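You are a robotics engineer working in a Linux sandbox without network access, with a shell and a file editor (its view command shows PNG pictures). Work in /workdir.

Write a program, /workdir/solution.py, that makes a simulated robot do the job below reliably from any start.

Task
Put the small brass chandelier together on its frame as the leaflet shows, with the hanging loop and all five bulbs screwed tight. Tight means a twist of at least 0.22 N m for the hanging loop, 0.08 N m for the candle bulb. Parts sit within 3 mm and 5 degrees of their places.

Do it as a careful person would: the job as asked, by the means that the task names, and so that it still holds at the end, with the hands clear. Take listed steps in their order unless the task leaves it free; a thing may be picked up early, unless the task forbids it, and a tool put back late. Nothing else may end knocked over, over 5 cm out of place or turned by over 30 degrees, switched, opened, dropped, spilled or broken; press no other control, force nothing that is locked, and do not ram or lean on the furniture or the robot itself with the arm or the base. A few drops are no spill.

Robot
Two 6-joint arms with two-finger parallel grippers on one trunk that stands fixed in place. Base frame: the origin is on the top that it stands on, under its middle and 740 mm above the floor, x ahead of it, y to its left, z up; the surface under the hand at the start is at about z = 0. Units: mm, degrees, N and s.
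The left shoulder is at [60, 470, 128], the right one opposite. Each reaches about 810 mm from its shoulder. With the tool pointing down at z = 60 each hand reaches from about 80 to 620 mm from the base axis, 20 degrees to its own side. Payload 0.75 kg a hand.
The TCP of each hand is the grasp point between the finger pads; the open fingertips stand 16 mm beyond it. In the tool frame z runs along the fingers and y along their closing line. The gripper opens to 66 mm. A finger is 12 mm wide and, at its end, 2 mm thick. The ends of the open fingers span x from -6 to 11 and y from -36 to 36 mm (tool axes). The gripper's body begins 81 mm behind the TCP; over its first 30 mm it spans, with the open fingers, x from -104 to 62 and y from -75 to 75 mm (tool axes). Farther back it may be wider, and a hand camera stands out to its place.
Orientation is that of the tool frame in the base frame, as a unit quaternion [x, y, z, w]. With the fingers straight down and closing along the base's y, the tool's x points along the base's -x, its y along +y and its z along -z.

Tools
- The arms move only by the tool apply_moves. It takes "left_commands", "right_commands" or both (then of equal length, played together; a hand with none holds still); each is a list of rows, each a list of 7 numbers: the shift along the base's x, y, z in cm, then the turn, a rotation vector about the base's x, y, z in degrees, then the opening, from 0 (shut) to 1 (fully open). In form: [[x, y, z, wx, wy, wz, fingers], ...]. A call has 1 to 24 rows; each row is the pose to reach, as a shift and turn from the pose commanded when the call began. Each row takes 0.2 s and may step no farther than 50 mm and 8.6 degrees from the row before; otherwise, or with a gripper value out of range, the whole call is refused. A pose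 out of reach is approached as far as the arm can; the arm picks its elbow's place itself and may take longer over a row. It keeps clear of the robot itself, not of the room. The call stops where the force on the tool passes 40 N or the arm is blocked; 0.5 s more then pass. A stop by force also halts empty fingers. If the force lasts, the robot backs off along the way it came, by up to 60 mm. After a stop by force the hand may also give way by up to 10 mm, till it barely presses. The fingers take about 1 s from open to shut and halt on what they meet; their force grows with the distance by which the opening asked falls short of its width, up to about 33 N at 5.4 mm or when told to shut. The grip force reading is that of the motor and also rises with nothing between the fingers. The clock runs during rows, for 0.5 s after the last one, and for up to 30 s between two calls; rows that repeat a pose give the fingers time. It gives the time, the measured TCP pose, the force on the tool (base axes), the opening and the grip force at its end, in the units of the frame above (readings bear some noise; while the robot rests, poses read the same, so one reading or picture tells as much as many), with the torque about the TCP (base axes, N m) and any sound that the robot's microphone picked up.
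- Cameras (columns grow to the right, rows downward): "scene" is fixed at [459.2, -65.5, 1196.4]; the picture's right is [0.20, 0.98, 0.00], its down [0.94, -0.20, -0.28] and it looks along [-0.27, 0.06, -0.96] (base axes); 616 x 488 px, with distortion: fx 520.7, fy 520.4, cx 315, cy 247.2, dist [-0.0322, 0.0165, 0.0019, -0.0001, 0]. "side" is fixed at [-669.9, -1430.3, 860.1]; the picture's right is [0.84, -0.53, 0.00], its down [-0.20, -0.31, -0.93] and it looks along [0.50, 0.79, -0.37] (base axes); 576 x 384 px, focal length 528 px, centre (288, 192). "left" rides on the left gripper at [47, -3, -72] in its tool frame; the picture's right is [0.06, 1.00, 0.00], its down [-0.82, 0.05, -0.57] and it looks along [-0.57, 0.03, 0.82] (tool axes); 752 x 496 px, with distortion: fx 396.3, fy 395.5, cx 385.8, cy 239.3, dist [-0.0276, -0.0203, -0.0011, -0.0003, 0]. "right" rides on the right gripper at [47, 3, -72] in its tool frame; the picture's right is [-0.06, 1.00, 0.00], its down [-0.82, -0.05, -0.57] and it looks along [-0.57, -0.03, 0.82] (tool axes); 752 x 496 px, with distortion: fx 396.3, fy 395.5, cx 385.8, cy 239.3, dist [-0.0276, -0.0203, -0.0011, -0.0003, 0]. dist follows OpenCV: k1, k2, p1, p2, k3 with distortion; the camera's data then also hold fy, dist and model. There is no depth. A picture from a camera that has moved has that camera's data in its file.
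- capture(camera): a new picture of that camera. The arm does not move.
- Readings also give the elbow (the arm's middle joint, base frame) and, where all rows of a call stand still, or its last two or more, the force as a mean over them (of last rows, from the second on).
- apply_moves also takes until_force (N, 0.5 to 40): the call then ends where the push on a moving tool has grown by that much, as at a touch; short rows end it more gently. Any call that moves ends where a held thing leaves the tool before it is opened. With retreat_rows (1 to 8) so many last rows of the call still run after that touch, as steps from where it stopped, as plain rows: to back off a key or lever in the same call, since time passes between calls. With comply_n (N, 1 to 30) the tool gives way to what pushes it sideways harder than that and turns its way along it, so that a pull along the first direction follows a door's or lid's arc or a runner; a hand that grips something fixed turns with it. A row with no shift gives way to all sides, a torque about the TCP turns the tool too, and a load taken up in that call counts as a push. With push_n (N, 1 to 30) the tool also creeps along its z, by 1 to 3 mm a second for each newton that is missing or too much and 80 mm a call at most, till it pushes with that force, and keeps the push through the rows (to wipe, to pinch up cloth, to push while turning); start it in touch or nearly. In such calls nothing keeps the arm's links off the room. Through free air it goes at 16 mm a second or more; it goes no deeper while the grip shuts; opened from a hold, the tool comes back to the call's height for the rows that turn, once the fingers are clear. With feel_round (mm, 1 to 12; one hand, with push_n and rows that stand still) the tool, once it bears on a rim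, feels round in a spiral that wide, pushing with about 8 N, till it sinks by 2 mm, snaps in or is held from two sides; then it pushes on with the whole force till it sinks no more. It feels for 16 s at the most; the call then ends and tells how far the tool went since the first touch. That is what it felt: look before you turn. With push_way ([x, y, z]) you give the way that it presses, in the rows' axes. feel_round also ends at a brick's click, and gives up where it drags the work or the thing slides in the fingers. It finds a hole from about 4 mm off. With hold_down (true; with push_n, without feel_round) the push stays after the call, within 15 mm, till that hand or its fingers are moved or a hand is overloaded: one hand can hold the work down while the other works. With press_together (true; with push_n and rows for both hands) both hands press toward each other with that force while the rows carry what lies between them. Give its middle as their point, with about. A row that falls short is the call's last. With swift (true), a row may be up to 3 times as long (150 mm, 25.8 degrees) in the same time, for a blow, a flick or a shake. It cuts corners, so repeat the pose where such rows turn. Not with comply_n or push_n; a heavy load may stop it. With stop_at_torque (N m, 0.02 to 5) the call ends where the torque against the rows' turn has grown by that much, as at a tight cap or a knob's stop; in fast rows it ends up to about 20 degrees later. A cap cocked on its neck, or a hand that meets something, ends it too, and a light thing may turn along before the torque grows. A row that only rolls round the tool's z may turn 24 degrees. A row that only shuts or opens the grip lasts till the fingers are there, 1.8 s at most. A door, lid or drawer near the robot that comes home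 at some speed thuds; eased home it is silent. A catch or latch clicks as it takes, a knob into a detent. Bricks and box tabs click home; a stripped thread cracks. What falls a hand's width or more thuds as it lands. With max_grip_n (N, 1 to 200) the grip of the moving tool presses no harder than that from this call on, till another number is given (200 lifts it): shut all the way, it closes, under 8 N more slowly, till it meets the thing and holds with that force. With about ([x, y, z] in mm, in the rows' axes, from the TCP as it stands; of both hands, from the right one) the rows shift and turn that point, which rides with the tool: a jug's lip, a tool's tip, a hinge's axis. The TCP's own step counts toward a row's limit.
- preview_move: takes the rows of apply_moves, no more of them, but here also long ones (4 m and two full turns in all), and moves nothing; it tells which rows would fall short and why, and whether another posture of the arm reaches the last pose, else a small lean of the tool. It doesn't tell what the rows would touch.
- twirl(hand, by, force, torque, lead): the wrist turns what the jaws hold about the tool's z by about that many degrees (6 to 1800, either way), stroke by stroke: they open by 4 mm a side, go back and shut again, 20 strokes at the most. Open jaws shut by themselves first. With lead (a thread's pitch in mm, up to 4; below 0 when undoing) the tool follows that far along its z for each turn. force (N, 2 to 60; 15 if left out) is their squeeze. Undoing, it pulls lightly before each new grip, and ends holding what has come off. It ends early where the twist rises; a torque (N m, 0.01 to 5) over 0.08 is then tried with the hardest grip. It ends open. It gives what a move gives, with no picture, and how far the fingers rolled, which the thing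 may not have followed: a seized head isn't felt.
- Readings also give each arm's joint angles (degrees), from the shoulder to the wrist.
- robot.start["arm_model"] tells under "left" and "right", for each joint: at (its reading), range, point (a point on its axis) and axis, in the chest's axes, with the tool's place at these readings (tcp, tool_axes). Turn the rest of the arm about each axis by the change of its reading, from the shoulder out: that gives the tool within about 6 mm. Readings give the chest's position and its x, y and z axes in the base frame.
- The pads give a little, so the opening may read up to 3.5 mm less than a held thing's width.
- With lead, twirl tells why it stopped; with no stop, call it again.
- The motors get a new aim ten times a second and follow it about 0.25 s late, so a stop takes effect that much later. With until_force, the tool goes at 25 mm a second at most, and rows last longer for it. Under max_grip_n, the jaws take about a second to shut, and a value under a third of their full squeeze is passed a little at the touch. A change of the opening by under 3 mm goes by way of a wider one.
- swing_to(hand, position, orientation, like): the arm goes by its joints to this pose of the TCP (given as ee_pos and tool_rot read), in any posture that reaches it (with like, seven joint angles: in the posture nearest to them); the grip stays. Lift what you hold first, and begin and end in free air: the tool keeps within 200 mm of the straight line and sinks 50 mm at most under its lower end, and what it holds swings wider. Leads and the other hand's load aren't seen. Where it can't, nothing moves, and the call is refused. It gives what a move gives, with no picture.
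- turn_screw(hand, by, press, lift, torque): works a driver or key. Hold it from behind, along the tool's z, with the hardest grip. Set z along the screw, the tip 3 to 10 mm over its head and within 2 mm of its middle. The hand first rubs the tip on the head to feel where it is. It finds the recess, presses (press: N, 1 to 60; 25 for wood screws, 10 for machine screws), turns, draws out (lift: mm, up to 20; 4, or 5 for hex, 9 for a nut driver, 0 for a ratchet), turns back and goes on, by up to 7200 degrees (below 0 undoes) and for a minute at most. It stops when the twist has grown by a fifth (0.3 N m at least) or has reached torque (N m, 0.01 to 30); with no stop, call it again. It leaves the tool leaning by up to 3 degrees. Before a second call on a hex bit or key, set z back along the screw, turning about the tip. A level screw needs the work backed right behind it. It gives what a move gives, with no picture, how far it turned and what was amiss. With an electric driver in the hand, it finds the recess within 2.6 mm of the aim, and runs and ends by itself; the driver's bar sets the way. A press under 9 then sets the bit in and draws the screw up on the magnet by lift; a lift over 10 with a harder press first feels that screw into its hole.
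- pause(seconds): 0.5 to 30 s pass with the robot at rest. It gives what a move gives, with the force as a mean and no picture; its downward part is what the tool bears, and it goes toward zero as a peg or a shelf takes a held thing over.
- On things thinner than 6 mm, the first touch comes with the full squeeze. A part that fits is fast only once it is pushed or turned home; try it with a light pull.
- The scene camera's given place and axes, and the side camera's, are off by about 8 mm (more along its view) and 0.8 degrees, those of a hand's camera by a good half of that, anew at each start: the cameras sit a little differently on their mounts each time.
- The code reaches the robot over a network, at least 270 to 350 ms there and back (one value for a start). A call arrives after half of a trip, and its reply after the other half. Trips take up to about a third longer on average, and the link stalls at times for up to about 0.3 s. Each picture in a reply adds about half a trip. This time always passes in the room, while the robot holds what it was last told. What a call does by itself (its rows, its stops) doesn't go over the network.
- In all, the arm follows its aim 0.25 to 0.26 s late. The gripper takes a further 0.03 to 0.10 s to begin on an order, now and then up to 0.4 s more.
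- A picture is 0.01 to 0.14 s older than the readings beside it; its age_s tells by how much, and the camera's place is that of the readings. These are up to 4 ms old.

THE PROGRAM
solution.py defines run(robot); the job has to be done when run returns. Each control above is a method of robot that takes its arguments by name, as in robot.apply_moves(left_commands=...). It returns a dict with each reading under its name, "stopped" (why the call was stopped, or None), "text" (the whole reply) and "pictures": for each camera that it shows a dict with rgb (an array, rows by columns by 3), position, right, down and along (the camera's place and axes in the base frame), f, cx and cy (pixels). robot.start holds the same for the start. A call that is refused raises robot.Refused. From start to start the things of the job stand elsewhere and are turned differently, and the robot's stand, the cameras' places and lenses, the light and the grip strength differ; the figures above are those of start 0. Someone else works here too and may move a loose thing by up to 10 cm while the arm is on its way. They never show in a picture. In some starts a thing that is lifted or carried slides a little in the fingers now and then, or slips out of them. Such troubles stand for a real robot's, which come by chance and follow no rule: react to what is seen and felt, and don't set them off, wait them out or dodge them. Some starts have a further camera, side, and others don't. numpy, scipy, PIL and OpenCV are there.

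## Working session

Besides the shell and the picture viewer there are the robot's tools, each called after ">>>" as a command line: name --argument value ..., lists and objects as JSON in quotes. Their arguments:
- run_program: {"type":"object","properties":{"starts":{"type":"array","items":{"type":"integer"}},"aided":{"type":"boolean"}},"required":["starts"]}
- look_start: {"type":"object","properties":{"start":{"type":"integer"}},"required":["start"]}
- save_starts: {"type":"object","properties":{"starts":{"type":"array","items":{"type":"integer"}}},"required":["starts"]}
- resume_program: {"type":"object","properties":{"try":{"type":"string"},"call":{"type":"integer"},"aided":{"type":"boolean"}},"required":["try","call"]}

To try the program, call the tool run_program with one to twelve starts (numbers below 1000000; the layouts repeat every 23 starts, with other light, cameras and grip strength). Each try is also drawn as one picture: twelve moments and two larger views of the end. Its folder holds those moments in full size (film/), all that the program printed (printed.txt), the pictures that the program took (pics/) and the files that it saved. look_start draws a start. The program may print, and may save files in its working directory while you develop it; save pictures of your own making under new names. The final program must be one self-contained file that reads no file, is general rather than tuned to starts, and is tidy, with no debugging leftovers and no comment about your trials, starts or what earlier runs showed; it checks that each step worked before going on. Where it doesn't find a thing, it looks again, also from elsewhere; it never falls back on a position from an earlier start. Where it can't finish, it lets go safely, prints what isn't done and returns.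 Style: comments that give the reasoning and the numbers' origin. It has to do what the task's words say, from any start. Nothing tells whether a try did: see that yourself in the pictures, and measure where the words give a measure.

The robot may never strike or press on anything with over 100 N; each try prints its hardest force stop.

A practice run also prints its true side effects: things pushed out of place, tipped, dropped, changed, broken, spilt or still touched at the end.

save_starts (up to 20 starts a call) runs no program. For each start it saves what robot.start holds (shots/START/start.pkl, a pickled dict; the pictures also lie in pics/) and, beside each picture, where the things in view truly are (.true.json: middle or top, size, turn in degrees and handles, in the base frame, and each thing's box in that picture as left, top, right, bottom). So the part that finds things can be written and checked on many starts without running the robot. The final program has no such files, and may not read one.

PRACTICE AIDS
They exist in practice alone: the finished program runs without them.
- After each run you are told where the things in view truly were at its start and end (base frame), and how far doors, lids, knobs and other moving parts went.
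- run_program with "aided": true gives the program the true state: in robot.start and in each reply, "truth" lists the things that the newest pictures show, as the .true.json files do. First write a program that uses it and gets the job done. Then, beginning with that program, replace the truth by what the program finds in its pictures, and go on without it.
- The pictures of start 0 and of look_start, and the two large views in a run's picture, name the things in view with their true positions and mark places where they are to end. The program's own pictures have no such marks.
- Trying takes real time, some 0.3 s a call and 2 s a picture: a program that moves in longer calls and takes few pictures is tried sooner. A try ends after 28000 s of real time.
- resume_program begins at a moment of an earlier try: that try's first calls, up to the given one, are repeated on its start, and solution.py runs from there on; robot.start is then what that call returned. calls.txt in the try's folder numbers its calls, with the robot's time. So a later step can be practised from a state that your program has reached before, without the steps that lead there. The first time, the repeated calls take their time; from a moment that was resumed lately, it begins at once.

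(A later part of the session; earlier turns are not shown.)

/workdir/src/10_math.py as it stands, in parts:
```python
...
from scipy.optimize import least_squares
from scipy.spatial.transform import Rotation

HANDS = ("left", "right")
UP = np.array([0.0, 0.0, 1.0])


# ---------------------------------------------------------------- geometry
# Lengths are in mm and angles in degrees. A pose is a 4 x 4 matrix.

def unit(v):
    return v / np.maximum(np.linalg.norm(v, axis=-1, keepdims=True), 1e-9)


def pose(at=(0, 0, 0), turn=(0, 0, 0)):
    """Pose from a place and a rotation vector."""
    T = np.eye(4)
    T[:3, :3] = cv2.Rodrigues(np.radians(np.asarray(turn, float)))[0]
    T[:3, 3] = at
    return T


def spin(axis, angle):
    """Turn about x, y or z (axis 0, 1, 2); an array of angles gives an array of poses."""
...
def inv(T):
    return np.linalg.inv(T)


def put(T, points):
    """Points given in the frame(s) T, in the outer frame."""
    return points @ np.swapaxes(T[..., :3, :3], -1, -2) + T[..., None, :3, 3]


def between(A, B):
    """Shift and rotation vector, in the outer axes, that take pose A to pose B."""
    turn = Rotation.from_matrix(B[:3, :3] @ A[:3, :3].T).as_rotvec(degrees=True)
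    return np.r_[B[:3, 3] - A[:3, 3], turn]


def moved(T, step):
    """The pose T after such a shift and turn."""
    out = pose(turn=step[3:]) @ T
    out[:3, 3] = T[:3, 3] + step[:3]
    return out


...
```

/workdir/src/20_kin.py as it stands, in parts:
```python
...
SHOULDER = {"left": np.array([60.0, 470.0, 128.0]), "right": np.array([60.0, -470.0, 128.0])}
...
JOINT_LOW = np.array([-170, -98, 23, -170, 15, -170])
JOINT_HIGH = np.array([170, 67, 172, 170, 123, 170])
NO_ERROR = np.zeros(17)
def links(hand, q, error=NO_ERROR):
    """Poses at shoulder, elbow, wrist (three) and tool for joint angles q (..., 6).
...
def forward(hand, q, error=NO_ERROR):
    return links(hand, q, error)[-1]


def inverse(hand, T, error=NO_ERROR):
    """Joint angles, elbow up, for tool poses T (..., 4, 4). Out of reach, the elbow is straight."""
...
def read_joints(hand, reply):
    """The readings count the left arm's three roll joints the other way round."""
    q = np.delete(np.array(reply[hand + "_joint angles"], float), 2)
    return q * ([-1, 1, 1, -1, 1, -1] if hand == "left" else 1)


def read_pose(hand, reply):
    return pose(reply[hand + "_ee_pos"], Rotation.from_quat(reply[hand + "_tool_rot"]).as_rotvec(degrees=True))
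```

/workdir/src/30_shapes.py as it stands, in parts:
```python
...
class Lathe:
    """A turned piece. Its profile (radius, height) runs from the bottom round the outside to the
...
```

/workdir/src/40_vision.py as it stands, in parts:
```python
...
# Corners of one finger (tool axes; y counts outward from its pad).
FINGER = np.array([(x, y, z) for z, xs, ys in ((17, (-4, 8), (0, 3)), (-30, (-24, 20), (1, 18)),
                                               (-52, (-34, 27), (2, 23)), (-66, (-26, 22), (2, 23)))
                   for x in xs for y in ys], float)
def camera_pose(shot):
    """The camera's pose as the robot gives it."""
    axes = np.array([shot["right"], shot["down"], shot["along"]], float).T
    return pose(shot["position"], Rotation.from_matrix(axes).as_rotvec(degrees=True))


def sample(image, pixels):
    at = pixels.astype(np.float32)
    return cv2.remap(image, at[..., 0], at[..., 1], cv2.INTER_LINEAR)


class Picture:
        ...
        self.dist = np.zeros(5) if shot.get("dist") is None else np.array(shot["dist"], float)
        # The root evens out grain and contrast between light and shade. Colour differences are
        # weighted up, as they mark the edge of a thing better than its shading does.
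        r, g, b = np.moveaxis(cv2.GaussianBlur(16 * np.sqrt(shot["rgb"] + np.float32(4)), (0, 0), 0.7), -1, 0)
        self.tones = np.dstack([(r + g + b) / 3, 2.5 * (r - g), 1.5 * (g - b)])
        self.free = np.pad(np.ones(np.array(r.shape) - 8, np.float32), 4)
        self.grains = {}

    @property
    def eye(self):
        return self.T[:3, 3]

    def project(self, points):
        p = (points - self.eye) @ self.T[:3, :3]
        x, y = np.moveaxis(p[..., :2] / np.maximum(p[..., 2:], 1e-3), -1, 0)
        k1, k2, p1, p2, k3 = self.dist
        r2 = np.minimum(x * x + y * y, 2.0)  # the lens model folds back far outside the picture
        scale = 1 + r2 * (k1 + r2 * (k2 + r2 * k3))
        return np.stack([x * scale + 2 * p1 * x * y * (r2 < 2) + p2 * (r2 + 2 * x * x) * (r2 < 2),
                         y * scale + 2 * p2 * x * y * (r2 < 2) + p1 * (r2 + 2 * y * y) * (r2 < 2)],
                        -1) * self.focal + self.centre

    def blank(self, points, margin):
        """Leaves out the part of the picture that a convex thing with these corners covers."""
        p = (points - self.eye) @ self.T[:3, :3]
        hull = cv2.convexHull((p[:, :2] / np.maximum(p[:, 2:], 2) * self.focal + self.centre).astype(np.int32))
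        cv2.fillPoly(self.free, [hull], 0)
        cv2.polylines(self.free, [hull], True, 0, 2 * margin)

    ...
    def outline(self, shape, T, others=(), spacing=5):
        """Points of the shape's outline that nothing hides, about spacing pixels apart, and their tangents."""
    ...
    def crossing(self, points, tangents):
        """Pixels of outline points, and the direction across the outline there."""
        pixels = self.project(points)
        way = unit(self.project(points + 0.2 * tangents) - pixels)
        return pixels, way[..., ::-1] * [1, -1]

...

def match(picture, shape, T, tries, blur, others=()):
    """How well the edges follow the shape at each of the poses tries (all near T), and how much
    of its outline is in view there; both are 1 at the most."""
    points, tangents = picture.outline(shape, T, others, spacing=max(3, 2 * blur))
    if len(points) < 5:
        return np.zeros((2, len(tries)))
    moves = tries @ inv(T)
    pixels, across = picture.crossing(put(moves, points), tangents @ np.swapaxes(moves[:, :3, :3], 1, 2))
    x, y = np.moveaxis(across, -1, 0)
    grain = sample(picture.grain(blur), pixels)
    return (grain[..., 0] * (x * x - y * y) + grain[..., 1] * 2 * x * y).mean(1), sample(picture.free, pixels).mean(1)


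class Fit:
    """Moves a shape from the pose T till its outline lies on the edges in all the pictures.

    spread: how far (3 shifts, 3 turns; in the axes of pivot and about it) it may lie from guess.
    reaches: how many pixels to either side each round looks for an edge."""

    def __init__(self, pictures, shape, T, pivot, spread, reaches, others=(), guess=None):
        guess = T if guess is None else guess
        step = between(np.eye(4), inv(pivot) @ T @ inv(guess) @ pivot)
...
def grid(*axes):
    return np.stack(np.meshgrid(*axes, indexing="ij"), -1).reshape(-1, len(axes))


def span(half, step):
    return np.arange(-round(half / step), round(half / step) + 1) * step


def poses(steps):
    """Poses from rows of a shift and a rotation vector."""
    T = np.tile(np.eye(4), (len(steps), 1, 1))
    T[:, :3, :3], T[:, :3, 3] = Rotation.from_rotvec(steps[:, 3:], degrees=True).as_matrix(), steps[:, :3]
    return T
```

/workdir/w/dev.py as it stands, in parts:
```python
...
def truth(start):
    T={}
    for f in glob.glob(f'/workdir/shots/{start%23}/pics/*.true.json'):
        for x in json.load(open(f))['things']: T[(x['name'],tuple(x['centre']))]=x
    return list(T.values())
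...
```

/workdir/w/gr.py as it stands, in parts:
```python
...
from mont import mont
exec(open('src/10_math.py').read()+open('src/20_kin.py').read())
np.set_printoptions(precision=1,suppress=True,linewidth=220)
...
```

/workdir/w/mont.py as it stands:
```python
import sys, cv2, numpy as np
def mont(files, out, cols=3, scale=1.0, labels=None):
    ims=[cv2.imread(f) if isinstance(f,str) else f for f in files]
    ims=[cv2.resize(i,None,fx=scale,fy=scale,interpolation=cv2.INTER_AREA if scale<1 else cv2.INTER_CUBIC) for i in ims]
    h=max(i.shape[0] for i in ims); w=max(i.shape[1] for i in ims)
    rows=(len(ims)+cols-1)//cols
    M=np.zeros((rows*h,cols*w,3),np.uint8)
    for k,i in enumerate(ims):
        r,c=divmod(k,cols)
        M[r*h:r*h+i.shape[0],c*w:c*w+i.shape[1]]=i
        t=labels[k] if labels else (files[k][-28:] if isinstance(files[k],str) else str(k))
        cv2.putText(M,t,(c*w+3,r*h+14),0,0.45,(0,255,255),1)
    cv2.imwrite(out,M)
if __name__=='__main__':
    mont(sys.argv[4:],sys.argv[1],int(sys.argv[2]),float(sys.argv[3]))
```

View /workdir/w/a.png

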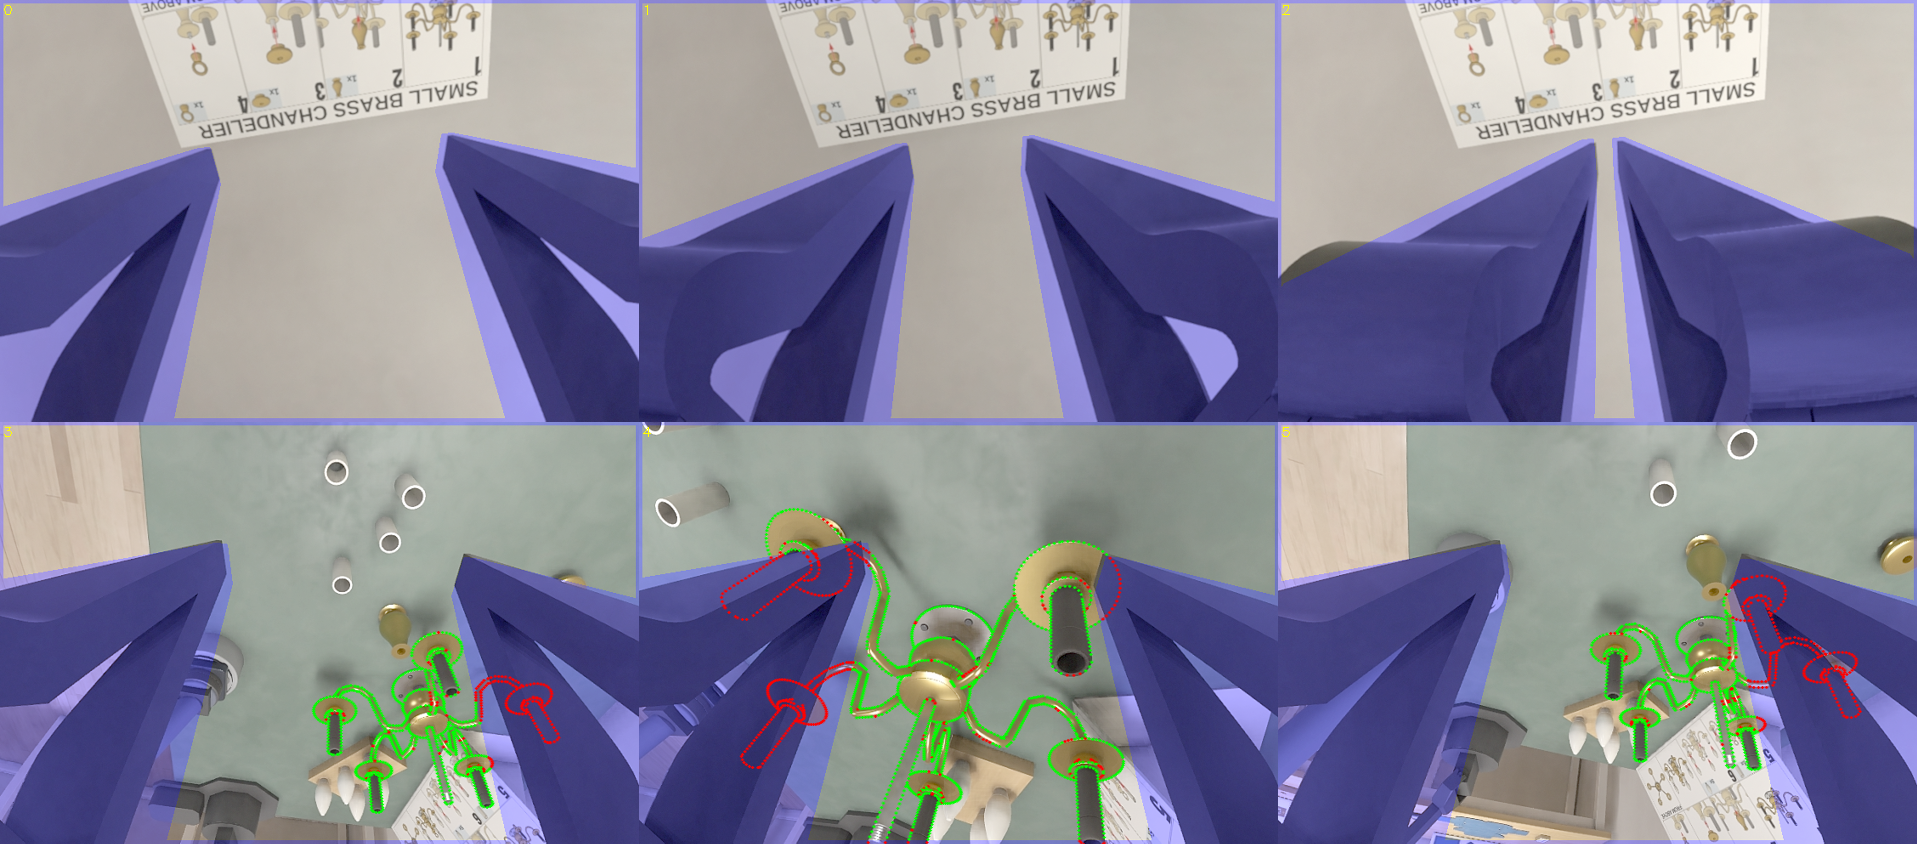

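```bash
cd /workdir; python3 - <<'E'
s=open('src/40_vision.py').read()
s=s.replace("""((17, (-4, 8), (0, 3)), (-30, (-24, 20), (1, 18)),
                                               (-52, (-34, 27), (2, 23)), (-66, (-26, 22), (2, 23)))""","""((17, (-3, 8), (0, 3)), (-30, (-23, 20), (3, 18)),
                                               (-52, (-33, 28), (4, 27)), (-66, (-26, 22), (4, 27)))""")
open('src/40_vision.py','w').write(s)
s=open('src/10_math.py').read()
s=s.replace("from scipy.spatial.transform","from scipy.sparse.csgraph import dijkstra\nfrom scipy.spatial import cKDTree\nfrom scipy.spatial.transform")
s=s.replace('''UP = np.array([0.0, 0.0, 1.0])
''','''UP = np.array([0.0, 0.0, 1.0])


class Trouble(Exception):
    """A step did not work out."""
''')
open('src/10_math.py','w').write(s)
E
cat > src/50_arm.py <<'E'

# -------------------------------------------------------------------- arms

# Friction lets each joint trail its aim by about this much (degrees). The aim is set that far ahead.
PLAY = np.array([0.12, 0.5, 0.4, 0.2, 0.3, 0.1])
FULL_WIDTH = 66.0
# How far each error of an arm may be from zero: foot shift and lean, joint zeros, camera shift and turn.
ERROR_SPREAD = np.array([5, 5, 5, 0.4, 0.4, 0.7, 0.7, 0.7, 2, 2, 3, 4.5, 4.5, 4.5, 0.45, 0.45, 0.45])


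class Arm:
    """One arm. Its readings are off by up to a centimetre and some degrees, but in a fixed way;
    error holds what is known of that, and all poses here are the true ones."""

    def __init__(self, robot, hand):
        self.robot, self.hand = robot, hand
        self.error = NO_ERROR
        self.lead = np.zeros(6)
        self.opening = 1.0
        self.held = None
        self.take(robot.start)
        self.mount = inv(self.reading) @ camera_pose(robot.start["pictures"][hand])

    def take(self, reply):
        self.reply = reply
        self.q, self.reading = read_joints(self.hand, reply), read_pose(self.hand, reply)
        self.width = reply[self.hand + "_grip_width"]
        self.force = np.array(reply.get(self.hand + "_mean force", reply[self.hand + "_wrist_force"]))
        self.moment = np.array(reply[self.hand + "_moment"])

    def true(self, q, error):
        """Turns a pose as read at the joint angles q into the true one."""
        return forward(self.hand, q, error) @ inv(forward(self.hand, q))

    @property
    def tool(self):
        return self.true(self.q, self.error) @ self.reading

    def lens(self, error):
        """The camera's true pose in the tool frame."""
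        return moved(self.mount, error[11:])

    def joints_for(self, T):
        return inverse(self.hand, T, self.error)

    def send(self, steps, **options):
        """One call of apply_moves; steps are shifts (mm) and turns from the present aim."""
        rows = [[*map(float, step[:3] / 10), *map(float, step[3:]), float(self.opening)] for step in np.array(steps)]
        self.take(self.robot.apply_moves(**{self.hand + "_commands": rows}, **options))
        return self.reply["stopped"]

    def follow(self, path, speed=40, **options):
        """Goes along a path of joint angles, at most speed mm and 8 degrees a row. Returns why it stopped, or None."""
        here = inverse(self.hand, self.reading)
        here = here if abs(here - self.q).max() < 0.3 else self.q  # the pose is read more finely than the joints
        aims, lead = [here + self.lead], self.lead
        for a, b in zip([here, *path], path):
            lead = lead + (PLAY * np.sign(b - a) - lead) * np.clip(abs(b - a) / 0.1 - 0.3, 0, 1)
            aims += list(np.linspace(aims[-1], b + lead, int(abs(b + lead - aims[-1]).max() / 0.1) + 2)[1:])
        self.lead = lead
        aims = forward(self.hand, np.array(aims))
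        cost = np.maximum(np.linalg.norm(np.diff(aims[:, :3, 3], axis=0), axis=1) / speed,
                          np.linalg.norm(np.diff(aims[:, :3, :3], axis=0), axis=(1, 2)) / (2 ** 0.5 * np.radians(8)))
        cost = np.r_[0, np.cumsum(cost)]
        rows = [aims[0], *aims[np.searchsorted(cost, np.linspace(0, cost[-1], int(cost[-1]) + 2)[1:-1])], aims[-1]]
        for first in range(0, len(rows) - 1, 24):
            stopped = self.send([between(rows[first], T) for T in rows[first + 1:first + 25]], **options)
            if stopped:
                return stopped

    def straight(self, goal, start=None):
        """Joint path on which the tool goes straight to the pose goal."""
        start = self.tool if start is None else start
        step = between(start, goal)
        count = int(max(np.linalg.norm(step[:3]) / 10, np.linalg.norm(step[3:]) / 3)) + 1
        return self.joints_for(np.array([moved(start, step * k / count) for k in range(1, count + 1)]))

    def settle(self, goal, within=0.7, point=np.zeros(3), tries=5):
        """Corrects in free air till a point that rides with the tool is that near its goal."""
        for _ in range(tries):
            off = np.linalg.norm(put(goal, point[None]) - put(self.tool, point[None]))
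            if off < within and np.linalg.norm(between(self.tool, goal)[3:]) < max(0.8, within):
                return
            self.follow([self.joints_for(goal)])

    def grip(self, width, force=200):
        """Sets the fingers to a width; 0 shuts them, with at most the given force."""
        self.opening = min(1.0, width / FULL_WIDTH)
        self.send([np.zeros(6)], max_grip_n=force)

    def picture(self):
        shot = self.robot.capture(camera=self.hand)["pictures"][self.hand]
        return self.develop(shot)

    def develop(self, shot):
        """A picture of the hand's camera, with its true pose and without the fingers."""
        picture = Picture(shot)
        picture.arm, picture.q, picture.reading = self, self.q, picture.given @ inv(self.mount)
        picture.T = self.camera(picture, self.error)
        for side in (-1, 1):
            corners = (FINGER + [0, self.width / 2, 0]) * [1, side, 1]
            picture.blank(put(picture.T @ inv(self.lens(self.error)), corners), 4)
        return picture

    def camera(self, picture, error):
        return self.true(picture.q, error) @ picture.reading @ self.lens(error)

E
cat > src/60_plan.py <<'E'

# ---------------------------------------------------------------- planning
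# The arm is a set of balls (x, y, z, radius), the room a cloud of points on all surfaces.

def row(start, end, count, radius):
    return np.c_[np.linspace(start, end, count), np.full(count, radius)]


# One finger (y outward from its pad) tapers from 10 x 2 mm at its end to 60 x 22 mm at its root.
FINGER_BALLS = np.vstack([row([x0, y, z], [x1, y, z], n, r) for z, x0, x1, y, n, r in (
    (14, -1, 6, 1.5, 3, 2), (8, -3, 7, 2.5, 3, 3), (0, -5, 7, 4, 3, 4), (-10, -9, 9, 6, 3, 5.5),
    (-22, -13, 10, 9, 3, 7.5), (-36, -17, 13, 12, 3, 10), (-52, -22, 17, 15, 3, 12), (-68, -14, 10, 15, 2, 13))])
BODY_BALLS = np.vstack([
    row([-18, -62, -94], [-18, 62, -94], 6, 21), row([14, -62, -94], [14, 62, -94], 6, 21),  # the fingers' rail
    row([-90, -15, -116], [-90, 15, -116], 2, 27), row([-62, -15, -122], [-62, 15, -122], 2, 27),  # bracket
    row([-5, 0, -125], [0, 0, -200], 4, 38), [[50, 0, -80, 15], [36, 0, -95, 15]]])  # motors, camera
FOREARM_BALLS = row([0, 0, -300], [0, 0, -35], 8, 38)
UPPER_ARM_BALLS = row([-60, 0, -230], [-45, 0, 0], 7, 38)
ARM_FOOT = Lathe([(0, 0), (85, 0), (85, 75), (55, 80), (55, 165), (0, 165)])
POLE = Lathe([(0, 0), (48, 0), (48, 25), (25, 30), (25, 600), (0, 600)])


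def reachable(q):
    return ((q > JOINT_LOW) & (q < JOINT_HIGH)).all(-1)


def arm_balls(arm, q, width):
    """Middles and radii of the balls of hand, forearm and upper arm, at joint angles q (n, 6)."""
    T = links(arm.hand, q, arm.error)
    finger = FINGER_BALLS + [0, width / 2, 0, 0]
    hand = np.vstack([finger, finger * [1, -1, 1, 1], BODY_BALLS])
    return [(put(U, balls[:, :3]), balls[:, 3]) for U, balls in ((T[5], hand), (T[2], FOREARM_BALLS),
                                                                 (T[1], UPPER_ARM_BALLS))]


class Room:
    """What an arm has to keep clear of. floor: the height below which anything may be."""

    def __init__(self, arm, other, clouds, floor=0.0):
        self.arm, self.floor = arm, floor
        shell = unit(grid(*[(-1, 0, 1)] * 3))
        for middles, radii in arm_balls(other, other.q[None], other.width):
            clouds = [*clouds, (middles[0, :, None] + (radii[:, None, None] + 15) * shell).reshape(-1, 3)]
        feet = [ARM_FOOT.skin[::4] + SHOULDER[hand] * [1, 1, 0] for hand in HANDS]
        self.tree = cKDTree(np.vstack([*clouds, *feet, POLE.skin[::3]]), compact_nodes=False)

    def gap(self, middles, radii, limit):
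        """Least gap between the room and each set of balls, up to limit."""
        gaps = np.minimum(middles[..., 2] - radii - self.floor, limit).min(1)
        for k in (radii < 14, radii >= 14):
            if k.any():
                far = self.tree.query(middles[:, k], distance_upper_bound=limit + radii[k].max())[0]
                gaps = np.minimum(gaps, (far - radii[k]).min(1))
        return gaps

    def clearance(self, q, width, load=None, limit=25):
        """Least gap at each of the joint angles q (n, 6), -99 out of reach. load: points that ride with the tool."""
        gaps = np.full(len(q), -99.0)
        ok = reachable(q)
        if ok.any():
            hand, forearm, upper = arm_balls(self.arm, q[ok], width)
            found = [self.gap(*hand, limit), self.gap(*forearm, limit)]
            # The hand against its own upper arm, and its bracket against its own forearm.
            for some, other, spare in ((slice(0, None, 3), upper, 0), (slice(-10, -6), forearm, 22)):
                apart = np.linalg.norm(hand[0][:, some, None] - other[0][:, None], axis=-1)
                found.append((apart - hand[1][some, None] - other[1]).min((1, 2)) + spare)
            if load is not None:
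                points = put(forward(self.arm.hand, q[ok], self.arm.error), load)
                found.append(self.gap(points, np.full(len(load), 2.0), limit))
            gaps[ok] = np.min(found, 0)
        return gaps

    def route(self, goal, width, load, rng, margin=20):
        """A joint path from where the arm is to the joint angles goal, by the shortest free chain of
        waypoints that are strewn above and around both ends."""
        arm = self.arm
        ends = np.array([np.clip(arm.q, JOINT_LOW + 0.1, JOINT_HIGH - 0.1), goal])
        end_gaps = self.clearance(ends, width, load)
        end_places = forward(arm.hand, ends, arm.error)

        def free(a, b):
            q = np.linspace(a, b, int(abs(b - a).max() / 1.5) + 2)
            places = forward(arm.hand, q, arm.error)[:, None, :3, 3]
            # Near its ends the path may be as tight as the ends are.
            need = (end_gaps - 2 + 0.2 * np.linalg.norm(places - end_places[:, :3, 3], axis=2)).min(1)
            return (self.clearance(q, width, load) >= np.minimum(need, margin)).all()

        if free(*ends):
            return [goal]
        for count, wide in ((60, 1), (200, 2)):
            T = end_places[rng.integers(2, size=count)]
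            steps = rng.normal(size=(count, 6)) * rng.random((count, 1)) * [60, 60, 0, 4, 4, 30] * wide
            steps[:, 2] = rng.uniform(0, 260, count)
            q = arm.joints_for(np.array([moved(U, step) for U, step in zip(T, steps)]))
            q = np.clip(q, JOINT_LOW + 1, JOINT_HIGH - 1)
            nodes = np.vstack([ends, q[self.clearance(q, width, load) > min(margin, end_gaps.min())]])
            cost = np.linalg.norm((nodes[:, None] - nodes) * [2, 2, 2, 1, 1, 0.5], axis=2) + 10
            tried = set()
            for _ in range(4 * count):
                before = dijkstra(cost, indices=1, return_predecessors=True)[1]
                if before[0] < 0:
                    break
                chain = [0]
                while chain[-1] != 1:
                    chain.append(before[chain[-1]])
                for i, j in zip(chain, chain[1:]):
                    if (i, j) not in tried and not free(nodes[i], nodes[j]):
                        cost[i, j] = cost[j, i] = 0
                        break
                    tried.add((i, j))
                else:
                    return list(nodes[chain[1:]])
        raise Trouble(f"the {arm.hand} arm finds no free way")


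def hand_pose(yaw, pitch):
    """The tool pointing down, then tipped forward by pitch toward the compass direction yaw.
    Its camera is then behind and under it."""
    return spin(2, yaw) @ spin(1, 180 - np.asarray(pitch))

E
cat > src/70_site.py <<'E'

# ------------------------------------------------------------ the workplace

class Thing:
    def __init__(self, kind, T):
        self.kind, self.shape, self.T = kind, SHAPES[kind], T


class Site:
    """What is known of the workplace, and the ways of looking at it and moving about in it."""

    def __init__(self, robot):
        self.robot = robot
        self.rng = np.random.default_rng(0)
        self.left, self.right = self.arms = [Arm(robot, hand) for hand in HANDS]
        self.frame = self.first_frame = None
        self.frame_fixed = False
        self.sightings = []
        self.things = []
        self.unseen = np.zeros((0, 3))
        self.floor = 110.0  # till the table has been looked over: the tallest part on it and a little

    # -- moving

    def room(self, arm, without=()):
        clouds = [put(thing.T, thing.shape.skin) for thing in self.things
                  if thing is not arm.held and thing not in without]
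        other = self.right if arm is self.left else self.left
        return Room(arm, other, [put(self.frame, FRAME.skin), self.unseen, *clouds], self.floor)

    def load(self, arm):
        return None if arm.held is None else put(arm.held.in_hand, arm.held.shape.skin[::12])

    def travel(self, arm, q):
        """Takes the arm through free air to the joint angles q."""
        for _ in range(3):
            stopped = arm.follow(self.room(arm).route(q, arm.width, self.load(arm), self.rng))
            if stopped:
                raise Trouble(f"the {arm.hand} arm was stopped: {stopped}")
            if np.linalg.norm(arm.tool[:3, 3] - forward(arm.hand, q, arm.error)[:3, 3]) < 12:
                return
        raise Trouble(f"the {arm.hand} arm does not get where it should")

    # -- finding the frame, and the arms' errors by it

    def find_frame(self, picture):
        """Tries the frame at every place within the arms' reach; it looks the same every 72 degrees."""
        best = (0.0, None)
        tile = poses(grid(span(48, 4), span(48, 4), [0], [0], [0], [0]))
        for x, y, yaw in grid([200, 300, 400, 500], span(100, 100), span(32, 8)):
            T = pose([x, y, 0], [0, 0, yaw])
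            score = match(picture, FRAME, T, tile @ T, 1.2)[0]
            best = max(best, (score.max(), tile[score.argmax()] @ T), key=lambda pair: pair[0])
        if best[1] is None:
            return None
        fit = Fit([picture], FRAME, best[1], best[1], [10, 10, 0.1, 0.1, 0.1, 5], (4, 3, 3, 2))
        return fit.T if fit.share > 0.4 else None

    def blockers(self, but=None):
        return [(thing.shape, thing.T) for thing in self.things if thing is not but and thing.T is not None]

    def sight_frame(self, picture):
        """Measures the frame in a hand's picture and learns the arm's errors from that."""
        arm, T = picture.arm, self.frame
        known = sum(other.arm is arm for other, _, _ in self.sightings)
        others = self.blockers()
        if known < 5:
            # The camera may still be turned by some degrees from where it is thought to be.
            doubt = 7 if known == 0 else 4
            steps = grid([0], [0], span(12, 12), span(doubt, 0.6), span(doubt, 0.6), span(doubt, 2.3))
            tries = picture.T @ poses(steps) @ inv(picture.T) @ T
            T = tries[match(picture, FRAME, T, tries, 2.5, others)[0].argmax()]
        reaches = (10, 8, 6, 5, 4, 3, 3) if known < 5 else (6, 4, 3, 3)
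        fit = Fit([picture], FRAME, T, picture.T, [15, 15, 15, 5, 5, 5], reaches, others, guess=self.frame)
        if fit.hits < 120 or fit.share < 0.6:
            return False
        self.sightings.append((picture.bare(), inv(picture.T) @ fit.T, np.linalg.cholesky(fit.sureness).T))
        self.calibrate(arm)
        picture.T = arm.camera(picture, arm.error)
        return True

    def calibrate(self, arm):
        """The errors of the arm, and at first the frame's place, that best explain all sightings of the frame."""
        arms = [arm] if self.frame_fixed else self.arms

        def frame(x):
            return self.frame if self.frame_fixed else moved(self.first_frame, np.r_[x[-3:-1], 0, 0, 0, x[-1]])

        def misfit(x):
            errors = dict(zip(arms, x[:-3].reshape(-1, len(NO_ERROR))))
            out = [x / np.r_[np.tile(ERROR_SPREAD, len(arms)), 15, 15, 2]]
            for picture, seen, weight in self.sightings:
                if picture.arm in errors:
                    off = weight @ between(np.eye(4), inv(picture.arm.camera(picture, errors[picture.arm])) @ frame(x) @ inv(seen))
                    out.append(off / (1 + off @ off / 25) ** 0.25)  # a wrong sighting must not spoil the rest
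            return np.concatenate(out)

        x = np.r_[np.concatenate([one.error for one in arms]), between(self.first_frame, self.frame)[[0, 1, 5]]]
        x = least_squares(misfit, x, method="lm", max_nfev=8 * len(x)).x
        self.frame = frame(x)
        for one, error in zip(arms, x[:-3].reshape(-1, len(NO_ERROR))):
            one.error = error

    # -- looking

    def look(self, arm):
        picture = arm.picture()
        picture.sighted = self.sight_frame(picture)
        return picture

    def outlooks(self, arm, points, count=1500):
        """Free poses of the arm: their joint angles, the camera's place, and which points it sees from there."""
        rng = self.rng
        T = hand_pose(rng.uniform(-180, 180, count), rng.uniform(-35, 35, count)) @ spin(0, rng.uniform(-20, 20, count))
        lens = arm.lens(arm.error)
        aim = points[rng.integers(len(points), size=count)] + rng.normal(size=(count, 3)) * [40, 40, 0]
        T[:, :3, 3] = aim - (T @ lens)[:, :3, 2] * rng.uniform(170, 450, (count, 1)) - (T @ lens)[:, :3, 3]
        q = arm.joints_for(T)
        keep = self.room(arm).clearance(q, arm.width, self.load(arm)) > 22
        cameras = T[keep] @ lens
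        view = arm.view
        seen = sample(view.free, view.project(put(view.T @ inv(cameras), points))) > 0.9
        return q[keep], cameras[:, :3, 3], seen

    def learn_arm(self, arm, count=5):
        """Looks at the frame from postures that differ as much as they can."""
        points = put(self.frame, FRAME.skin[::200])
        q, _, seen = self.outlooks(arm, points, 4000)
        q = q[seen.mean(1) > min(0.7, np.quantile(seen.mean(1), 0.8))]
        used, pictures = [arm.q], []
        for _ in range(2 * count):
            apart = np.linalg.norm((q[:, None] - used) * [1.5, 1.5, 1.5, 1, 1, 0.5], axis=2)
            used.append(q[(apart.min(1) - 0.4 * apart[:, -1]).argmax()])
            self.travel(arm, used[-1])
            pictures.append(self.look(arm))
            if sum(picture.sighted for picture in pictures) == count:
                return pictures
        raise Trouble(f"the {arm.hand} camera does not see the frame")

E
python3 - <<'E'
s=open('/workdir/src/40_vision.py').read()
s=s.replace('''    @property
    def eye(self):''','''    def bare(self):
        """The same without its pixels."""
        out = copy.copy(self)
        out.tones = out.free = out.grains = None
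        return out

    @property
    def eye(self):''')
open('/workdir/src/40_vision.py','w').write(s)
s=open('/workdir/src/10_math.py').read()
s="import copy\n\n"+s
open('/workdir/src/10_math.py','w').write(s)
s=open('/workdir/src/50_arm.py').read()
s=s.replace('''        self.mount = inv(self.reading) @ camera_pose(robot.start["pictures"][hand])
''','''        self.mount = inv(self.reading) @ camera_pose(robot.start["pictures"][hand])
        self.view = self.develop(robot.start["pictures"][hand])  # tells what the open fingers leave free
''')
open('/workdir/src/50_arm.py','w').write(s)
E
cat > w/fake.py <<'E'
# kinematic stand-in for the robot, to catch plain bugs offline
from dev import *
class Fake:
    class Refused(Exception): pass
    def __init__(s,start):
        s.start=pickle.load(open(f'/workdir/shots/{start}/start.pkl','rb')); s.r={k:v for k,v in s.start.items() if k!='pictures'}
        s.T={h:read_pose(h,s.r) for h in HANDS}; s.mount={h:inv(s.T[h])@camera_pose(s.start['pictures'][h]) for h in HANDS}; s.n=0; s.rows=0
    def apply_moves(s,**kw):
        s.n+=1; s.r=dict(s.r)
        for h in HANDS:
            if h+'_commands' in kw:
                rows=np.array(kw[h+'_commands']); assert 1<=len(rows)<=24; s.rows+=len(rows)
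                P=[s.T[h]]+[moved(s.T[h],r[:6]*[10,10,10,1,1,1]) for r in rows]
                for a,b in zip(P,P[1:]):
                    d=between(a,b); assert np.linalg.norm(d[:3])<50 and np.linalg.norm(d[3:])<8.6,d
                s.T[h]=T=P[-1]; q=inverse(h,T)*([-1,1,1,-1,1,-1] if h=='left' else 1)
                s.r[h+'_ee_pos']=T[:3,3]; s.r[h+'_tool_rot']=Rotation.from_matrix(T[:3,:3]).as_quat(); s.r[h+'_joint angles']=np.insert(q,2,0); s.r[h+'_grip_width']=rows[-1,6]*66
        return s.r
    def pause(s,seconds): return s.r
    def capture(s,camera):
        p=dict(s.start['pictures'][camera])
        if camera in HANDS:
            C=s.T[camera]@s.mount[camera]; p.update(position=C[:3,3],right=C[:3,0],down=C[:3,1],along=C[:3,2])
        return dict(pictures={camera:p})
E
cat > w/t.py <<'E'
from fake import *
for st in(0,9,7):
    r=Fake(st); s=Site(r); t0=time.time()
    s.frame=s.first_frame=s.find_frame(Picture(r.start['pictures']['scene'])); print(between(np.eye(4),s.frame),time.time()-t0)
    for a in s.arms: print(s.sight_frame(a.view),a.error,time.time()-t0)
    print(between(np.eye(4),s.frame))
    def look(arm):
        p=arm.picture(); p.sighted=True; print(arm.q,arm.tool[:3,3],r.n,r.rows,time.time()-t0); return p
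    s.look=look
    s.learn_arm(s.left)
E
export OMP_NUM_THREADS=1 OPENBLAS_NUM_THREADS=1; python3 w/t.py
```

```text
[296.95  21.02   0.     0.     0.     0.07] 22.3426456451416
True [-0.28  0.78 -0.41 -0.06  0.06  0.09 -0.09 -0.03 -1.52 -0.37 -1.21  0.21  0.64  0.33  0.08  0.07 -0.03] 31.96262240409851
True [-0.28  1.63 -3.66 -0.12  0.08  0.03  0.44  0.15  1.1  -2.03  2.12  0.23  1.27  2.99 -0.1   0.04  0.04] 40.977869510650635
[300.88  11.1    0.     0.     0.     0.29]
[-154.64  -53.05  131.96   30.81  103.23 -105.43] [ 28.54 349.12 238.63] 1 12 41.20462226867676
[-39.01 -65.92 149.88  -6.74  68.02  29.37] [155.17 358.24 162.94] 2 17 41.2373161315918
[ 35.63 -17.51 115.11 -19.39 102.83 123.58] [261.14 528.16 217.21] 3 23 41.26752591133118
[-46.58  -0.37  95.83   7.48  59.   128.59] [378.37 159.32 221.45] 4 36 41.29851746559143
[-95.49  -3.9  105.86  37.74  66.55 -46.71] [131.13  79.58 208.67] 5 51 41.33661961555481
[336.66  -4.42  -0.    -0.     0.    -0.36] 17.411749362945557
True [-0.49 -1.48 -0.19  0.07 -0.03 -0.26  0.11  0.02  0.19 -0.13  1.76  0.35 -1.22  0.14 -0.04 -0.03  0.05] 25.14449691772461
True [-1.52 -1.87 -2.33  0.12  0.07 -0.11 -0.22 -0.13  2.58 -2.19  3.15  1.14 -1.65  1.84 -0.21  0.09  0.09] 34.232386112213135
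[348.53  14.32  -0.    -0.     0.     1.43]
[-134.2   -61.37  133.79   27.95   98.75  -87.32] [ 74.74 350.79 238.94] 1 9 34.41816854476929
[-19.89 -53.92 146.96 -18.38  63.97  49.07] [201.81 359.11 161.12] 2 15 34.448145151138306
[  4.68  10.01  98.95 -38.65  83.8  135.92] [433.41 376.43 160.29] 3 23 34.47676658630371
[-32.8   33.62  27.93  -4.37 103.4  143.02] [499.25 169.9  294.1 ] 4 32 34.50457191467285
[ -37.     43.07   23.62  -24.02   94.64 -165.1 ] [476.11  55.49 250.07] 6 70 34.55414128303528
[301.43   3.97  -0.    -0.    -0.    -0.08] 15.424528360366821
True [ 0.01 -1.05  1.13  0.11 -0.09  0.01  0.08  0.02  2.74  0.81 -1.71  0.01 -0.8  -0.96 -0.14 -0.09 -0.03] 23.119494915008545
False [ 0.  0. -0.  0.  0.  0.  0.  0.  0.  0.  0.  0. -0.  0.  0.  0.  0.] 28.207189798355103
[301.35  13.44  -0.    -0.    -0.    -0.83]
[-156.86  -54.8   132.95   26.62  103.34 -107.52] [ 33.07 353.99 236.52] 1 11 28.452147245407104
[-30.2  -65.53 150.18 -15.52  67.33  38.39] [161.39 362.42 162.05] 2 17 28.486961841583252
[ 35.58 -16.03 114.42 -23.64 100.81 123.41] [266.98 531.11 215.2 ] 3 23 28.518845558166504
[ -6.61  25.42  58.45 -30.38  96.95 127.33] [518.96 323.18 229.02] 4 32 28.549856185913086
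[-87.56  16.93  52.07  23.17  83.58 167.72] [168.17 -34.24 344.69] 5 48 28.585768461227417
```

```bash
cd /workdir; python3 - <<'E'
s=open('/workdir/src/40_vision.py').read()
a=s.index('def match('); b=s.index('class Fit:')
s=s[:a]+'''def match(picture, shape, T, tries, blur, others=()):
    """How well the edges follow the shape at each of the poses tries (all near T), and how much
    of its outline is in view there; both are 1 at the most."""
    points, tangents = picture.outline(shape, T, others, spacing=max(3, 2 * blur))
    if len(points) < 5:
        return np.zeros((2, len(tries)))
    few = slice(0, None, len(points) // 150 + 1)
    x, y = picture.crossing(points[few], tangents[few])[1].T
    pixels = picture.project(put(tries.astype(np.float32), put(inv(T), points[few]).astype(np.float32)))
    grain = sample(picture.grain(blur), pixels).reshape(len(tries), -1)
    return grain @ np.c_[x * x - y * y, 2 * x * y].ravel() / len(x), sample(picture.free, pixels).mean(1)


'''+s[b:]
a=s.index('    def project('); b=s.index('    def blank(')
s=s[:a]+'''    def project(self, points):
        T = self.T.astype(points.dtype)
        x, y, depth = (T[:3, :3].T @ (points.reshape(-1, 3) - T[:3, 3]).T).reshape(3, *points.shape[:-1])
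        # The lens model folds back far outside the picture, so points out there are pinned.
        x, y = np.clip([x, y] / np.maximum(depth, 1e-3), -1.2, 1.2)
        k1, k2, p1, p2, k3, fx, fy, cx, cy = map(float, [*self.dist, *self.focal, *self.centre])
        r2 = x * x + y * y
        scale = 1 + r2 * (k1 + r2 * (k2 + r2 * k3)) + 2 * (p1 * y + p2 * x)
        return np.stack([(x * scale + p2 * r2) * fx + cx, (y * scale + p1 * r2) * fy + cy], -1)

'''+s[b:]
open('/workdir/src/40_vision.py','w').write(s)
E
cat > w/t.py <<'E'
from dev import *
import collections
print(collections.Counter((pickle.load(open(f'shots/{s}/start.pkl','rb'))['pictures']['left']['f'],) for s in range(23)))
print([(s,round(json.load(open(f'shots/{s}/pics/000_scene.json'))['f'])) for s in range(23)])
ims=[]
for st,c in((0,'scene'),(7,'scene'),(13,'scene'),(0,'side'),(7,'side'),(15,'side'),(17,'side'),(22,'side'),(13,'side')):
    if not os.path.exists(f'shots/{st}/pics/000_{c}.png'): continue
    sh=shot(f'shots/{st}/pics/000_{c}'); p=Picture(sh); t=[t for t in truth(st) if t['name']=='leaflet'][0]; print(t)
    T=pose([*t['centre'][:2],0],[0,0,t['yaw']]); im=sh['rgb'][...,::-1].copy(); im=cv2.resize(im,None,fx=2,fy=2)
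    P=np.array([[-210,-96,0],[210,-96,0],[210,38,265],[-210,38,265],[-210,96,0],[210,96,0.]])
    u=(p.project(put(T,P))*2).astype(int); cv2.polylines(im,[u[:4]],True,(0,0,255)); cv2.polylines(im,[u[[0,1,5,4]]],True,(255,0,0))
    m=u.mean(0).astype(int); im=np.pad(im,((300,300),(300,300),(0,0)))[m[1]:m[1]+600,m[0]:m[0]+600]; ims.append(im)
mont(ims[:6],'w/a.png',3,1)
E
python3 w/t.py
```

```text
Counter({(396.3,): 23})
[(0, 521), (1, 493), (2, 496), (3, 597), (4, 603), (5, 406), (6, 503), (7, 412), (8, 469), (9, 499), (10, 641), (11, 641), (12, 420), (13, 641), (14, 527), (15, 514), (16, 574), (17, 600), (18, 560), (19, 641), (20, 523), (21, 506), (22, 484)]
{'name': 'leaflet', 'centre': [547.0, -286.0, 133.0], 'size': [420.0, 193.0, 265.0], 'yaw': -90.0, 'tilt': 0, 'foot_top_z': [0.0, 265.0], 'box': [-27, 194, 249, 522]}
{'name': 'leaflet', 'centre': [436.0, -280.0, 133.0], 'size': [420.0, 193.0, 265.0], 'yaw': -78.0, 'tilt': 0, 'foot_top_z': [0.0, 265.0], 'box': [-27, -2, 125, 214]}
{'name': 'leaflet', 'centre': [481.0, -244.0, 133.0], 'size': [420.0, 193.0, 265.0], 'yaw': -99.0, 'tilt': 0, 'foot_top_z': [0.0, 265.0], 'box': [-25, 137, 187, 519]}
{'name': 'leaflet', 'centre': [547.0, -286.0, 133.0], 'size': [420.0, 193.0, 265.0], 'yaw': -90.0, 'tilt': 0, 'foot_top_z': [0.0, 265.0], 'box': [-27, 194, 249, 522]}
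{'name': 'leaflet', 'centre': [436.0, -280.0, 133.0], 'size': [420.0, 193.0, 265.0], 'yaw': -78.0, 'tilt': 0, 'foot_top_z': [0.0, 265.0], 'box': [-27, -2, 125, 214]}
{'name': 'leaflet', 'centre': [457.0, -236.0, 133.0], 'size': [420.0, 193.0, 265.0], 'yaw': -77.0, 'tilt': 0, 'foot_top_z': [0.0, 265.0], 'box': [-23, 103, 145, 457]}
{'name': 'leaflet', 'centre': [476.0, -222.0, 133.0], 'size': [420.0, 193.0, 265.0], 'yaw': -109.0, 'tilt': 0, 'foot_top_z': [0.0, 265.0], 'box': [-25, 127, 280, 523]}
{'name': 'leaflet', 'centre': [487.0, -187.0, 133.0], 'size': [420.0, 193.0, 265.0], 'yaw': -107.0, 'tilt': 0, 'foot_top_z': [0.0, 265.0], 'box': [-24, 107, 232, 521]}
{'name': 'leaflet', 'centre': [481.0, -244.0, 133.0], 'size': [420.0, 193.0, 265.0], 'yaw': -99.0, 'tilt': 0, 'foot_top_z': [0.0, 265.0], 'box': [-25, 137, 187, 519]}
```

View /workdir/w/a.png

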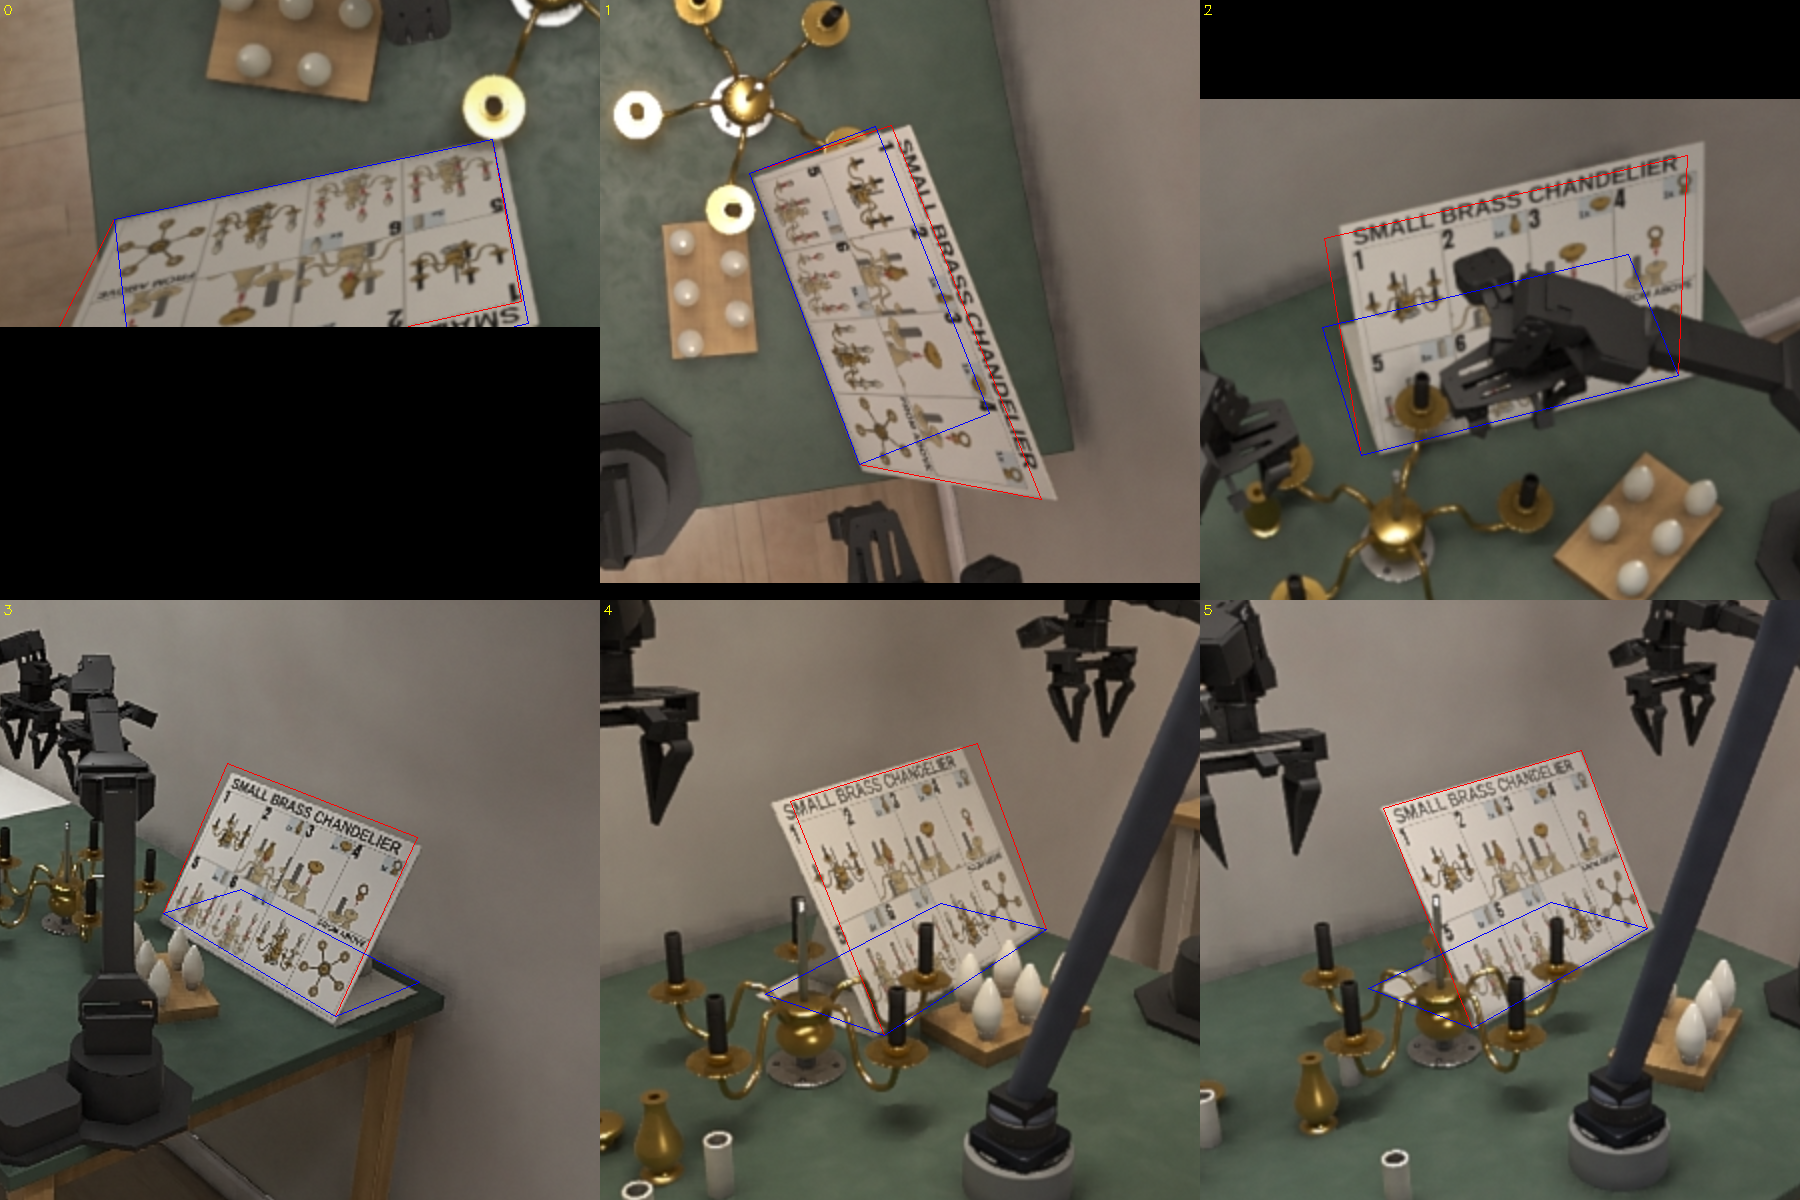

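```bash
cd /workdir; cat > w/t.py <<'E'
from dev import *
ims=[];lab=[]
for st in range(23):
    if not os.path.exists(f'shots/{st}/pics/000_side.png'): continue
    sh=shot(f'shots/{st}/pics/000_side'); p=Picture(sh); sc=json.load(open(f'shots/{st}/pics/000_scene.json'))['position']
    im=sh['rgb'][...,::-1].copy()
    u=p.project(np.array([[0,0,0],[0,0,600.]])).astype(int); cv2.polylines(im,[u],False,(0,0,255))
    u=p.project(np.linspace([0,0,0.],sc,10)[:6]).astype(int); cv2.polylines(im,[u],False,(0,255,0))
    ims.append(im); lab.append(f'{st} {np.round(sh["position"])} sc{np.round(sc)}')
mont(ims[:12],'w/a.png',4,.8,lab)
E
python3 w/t.py
```

```text
(no output)
```

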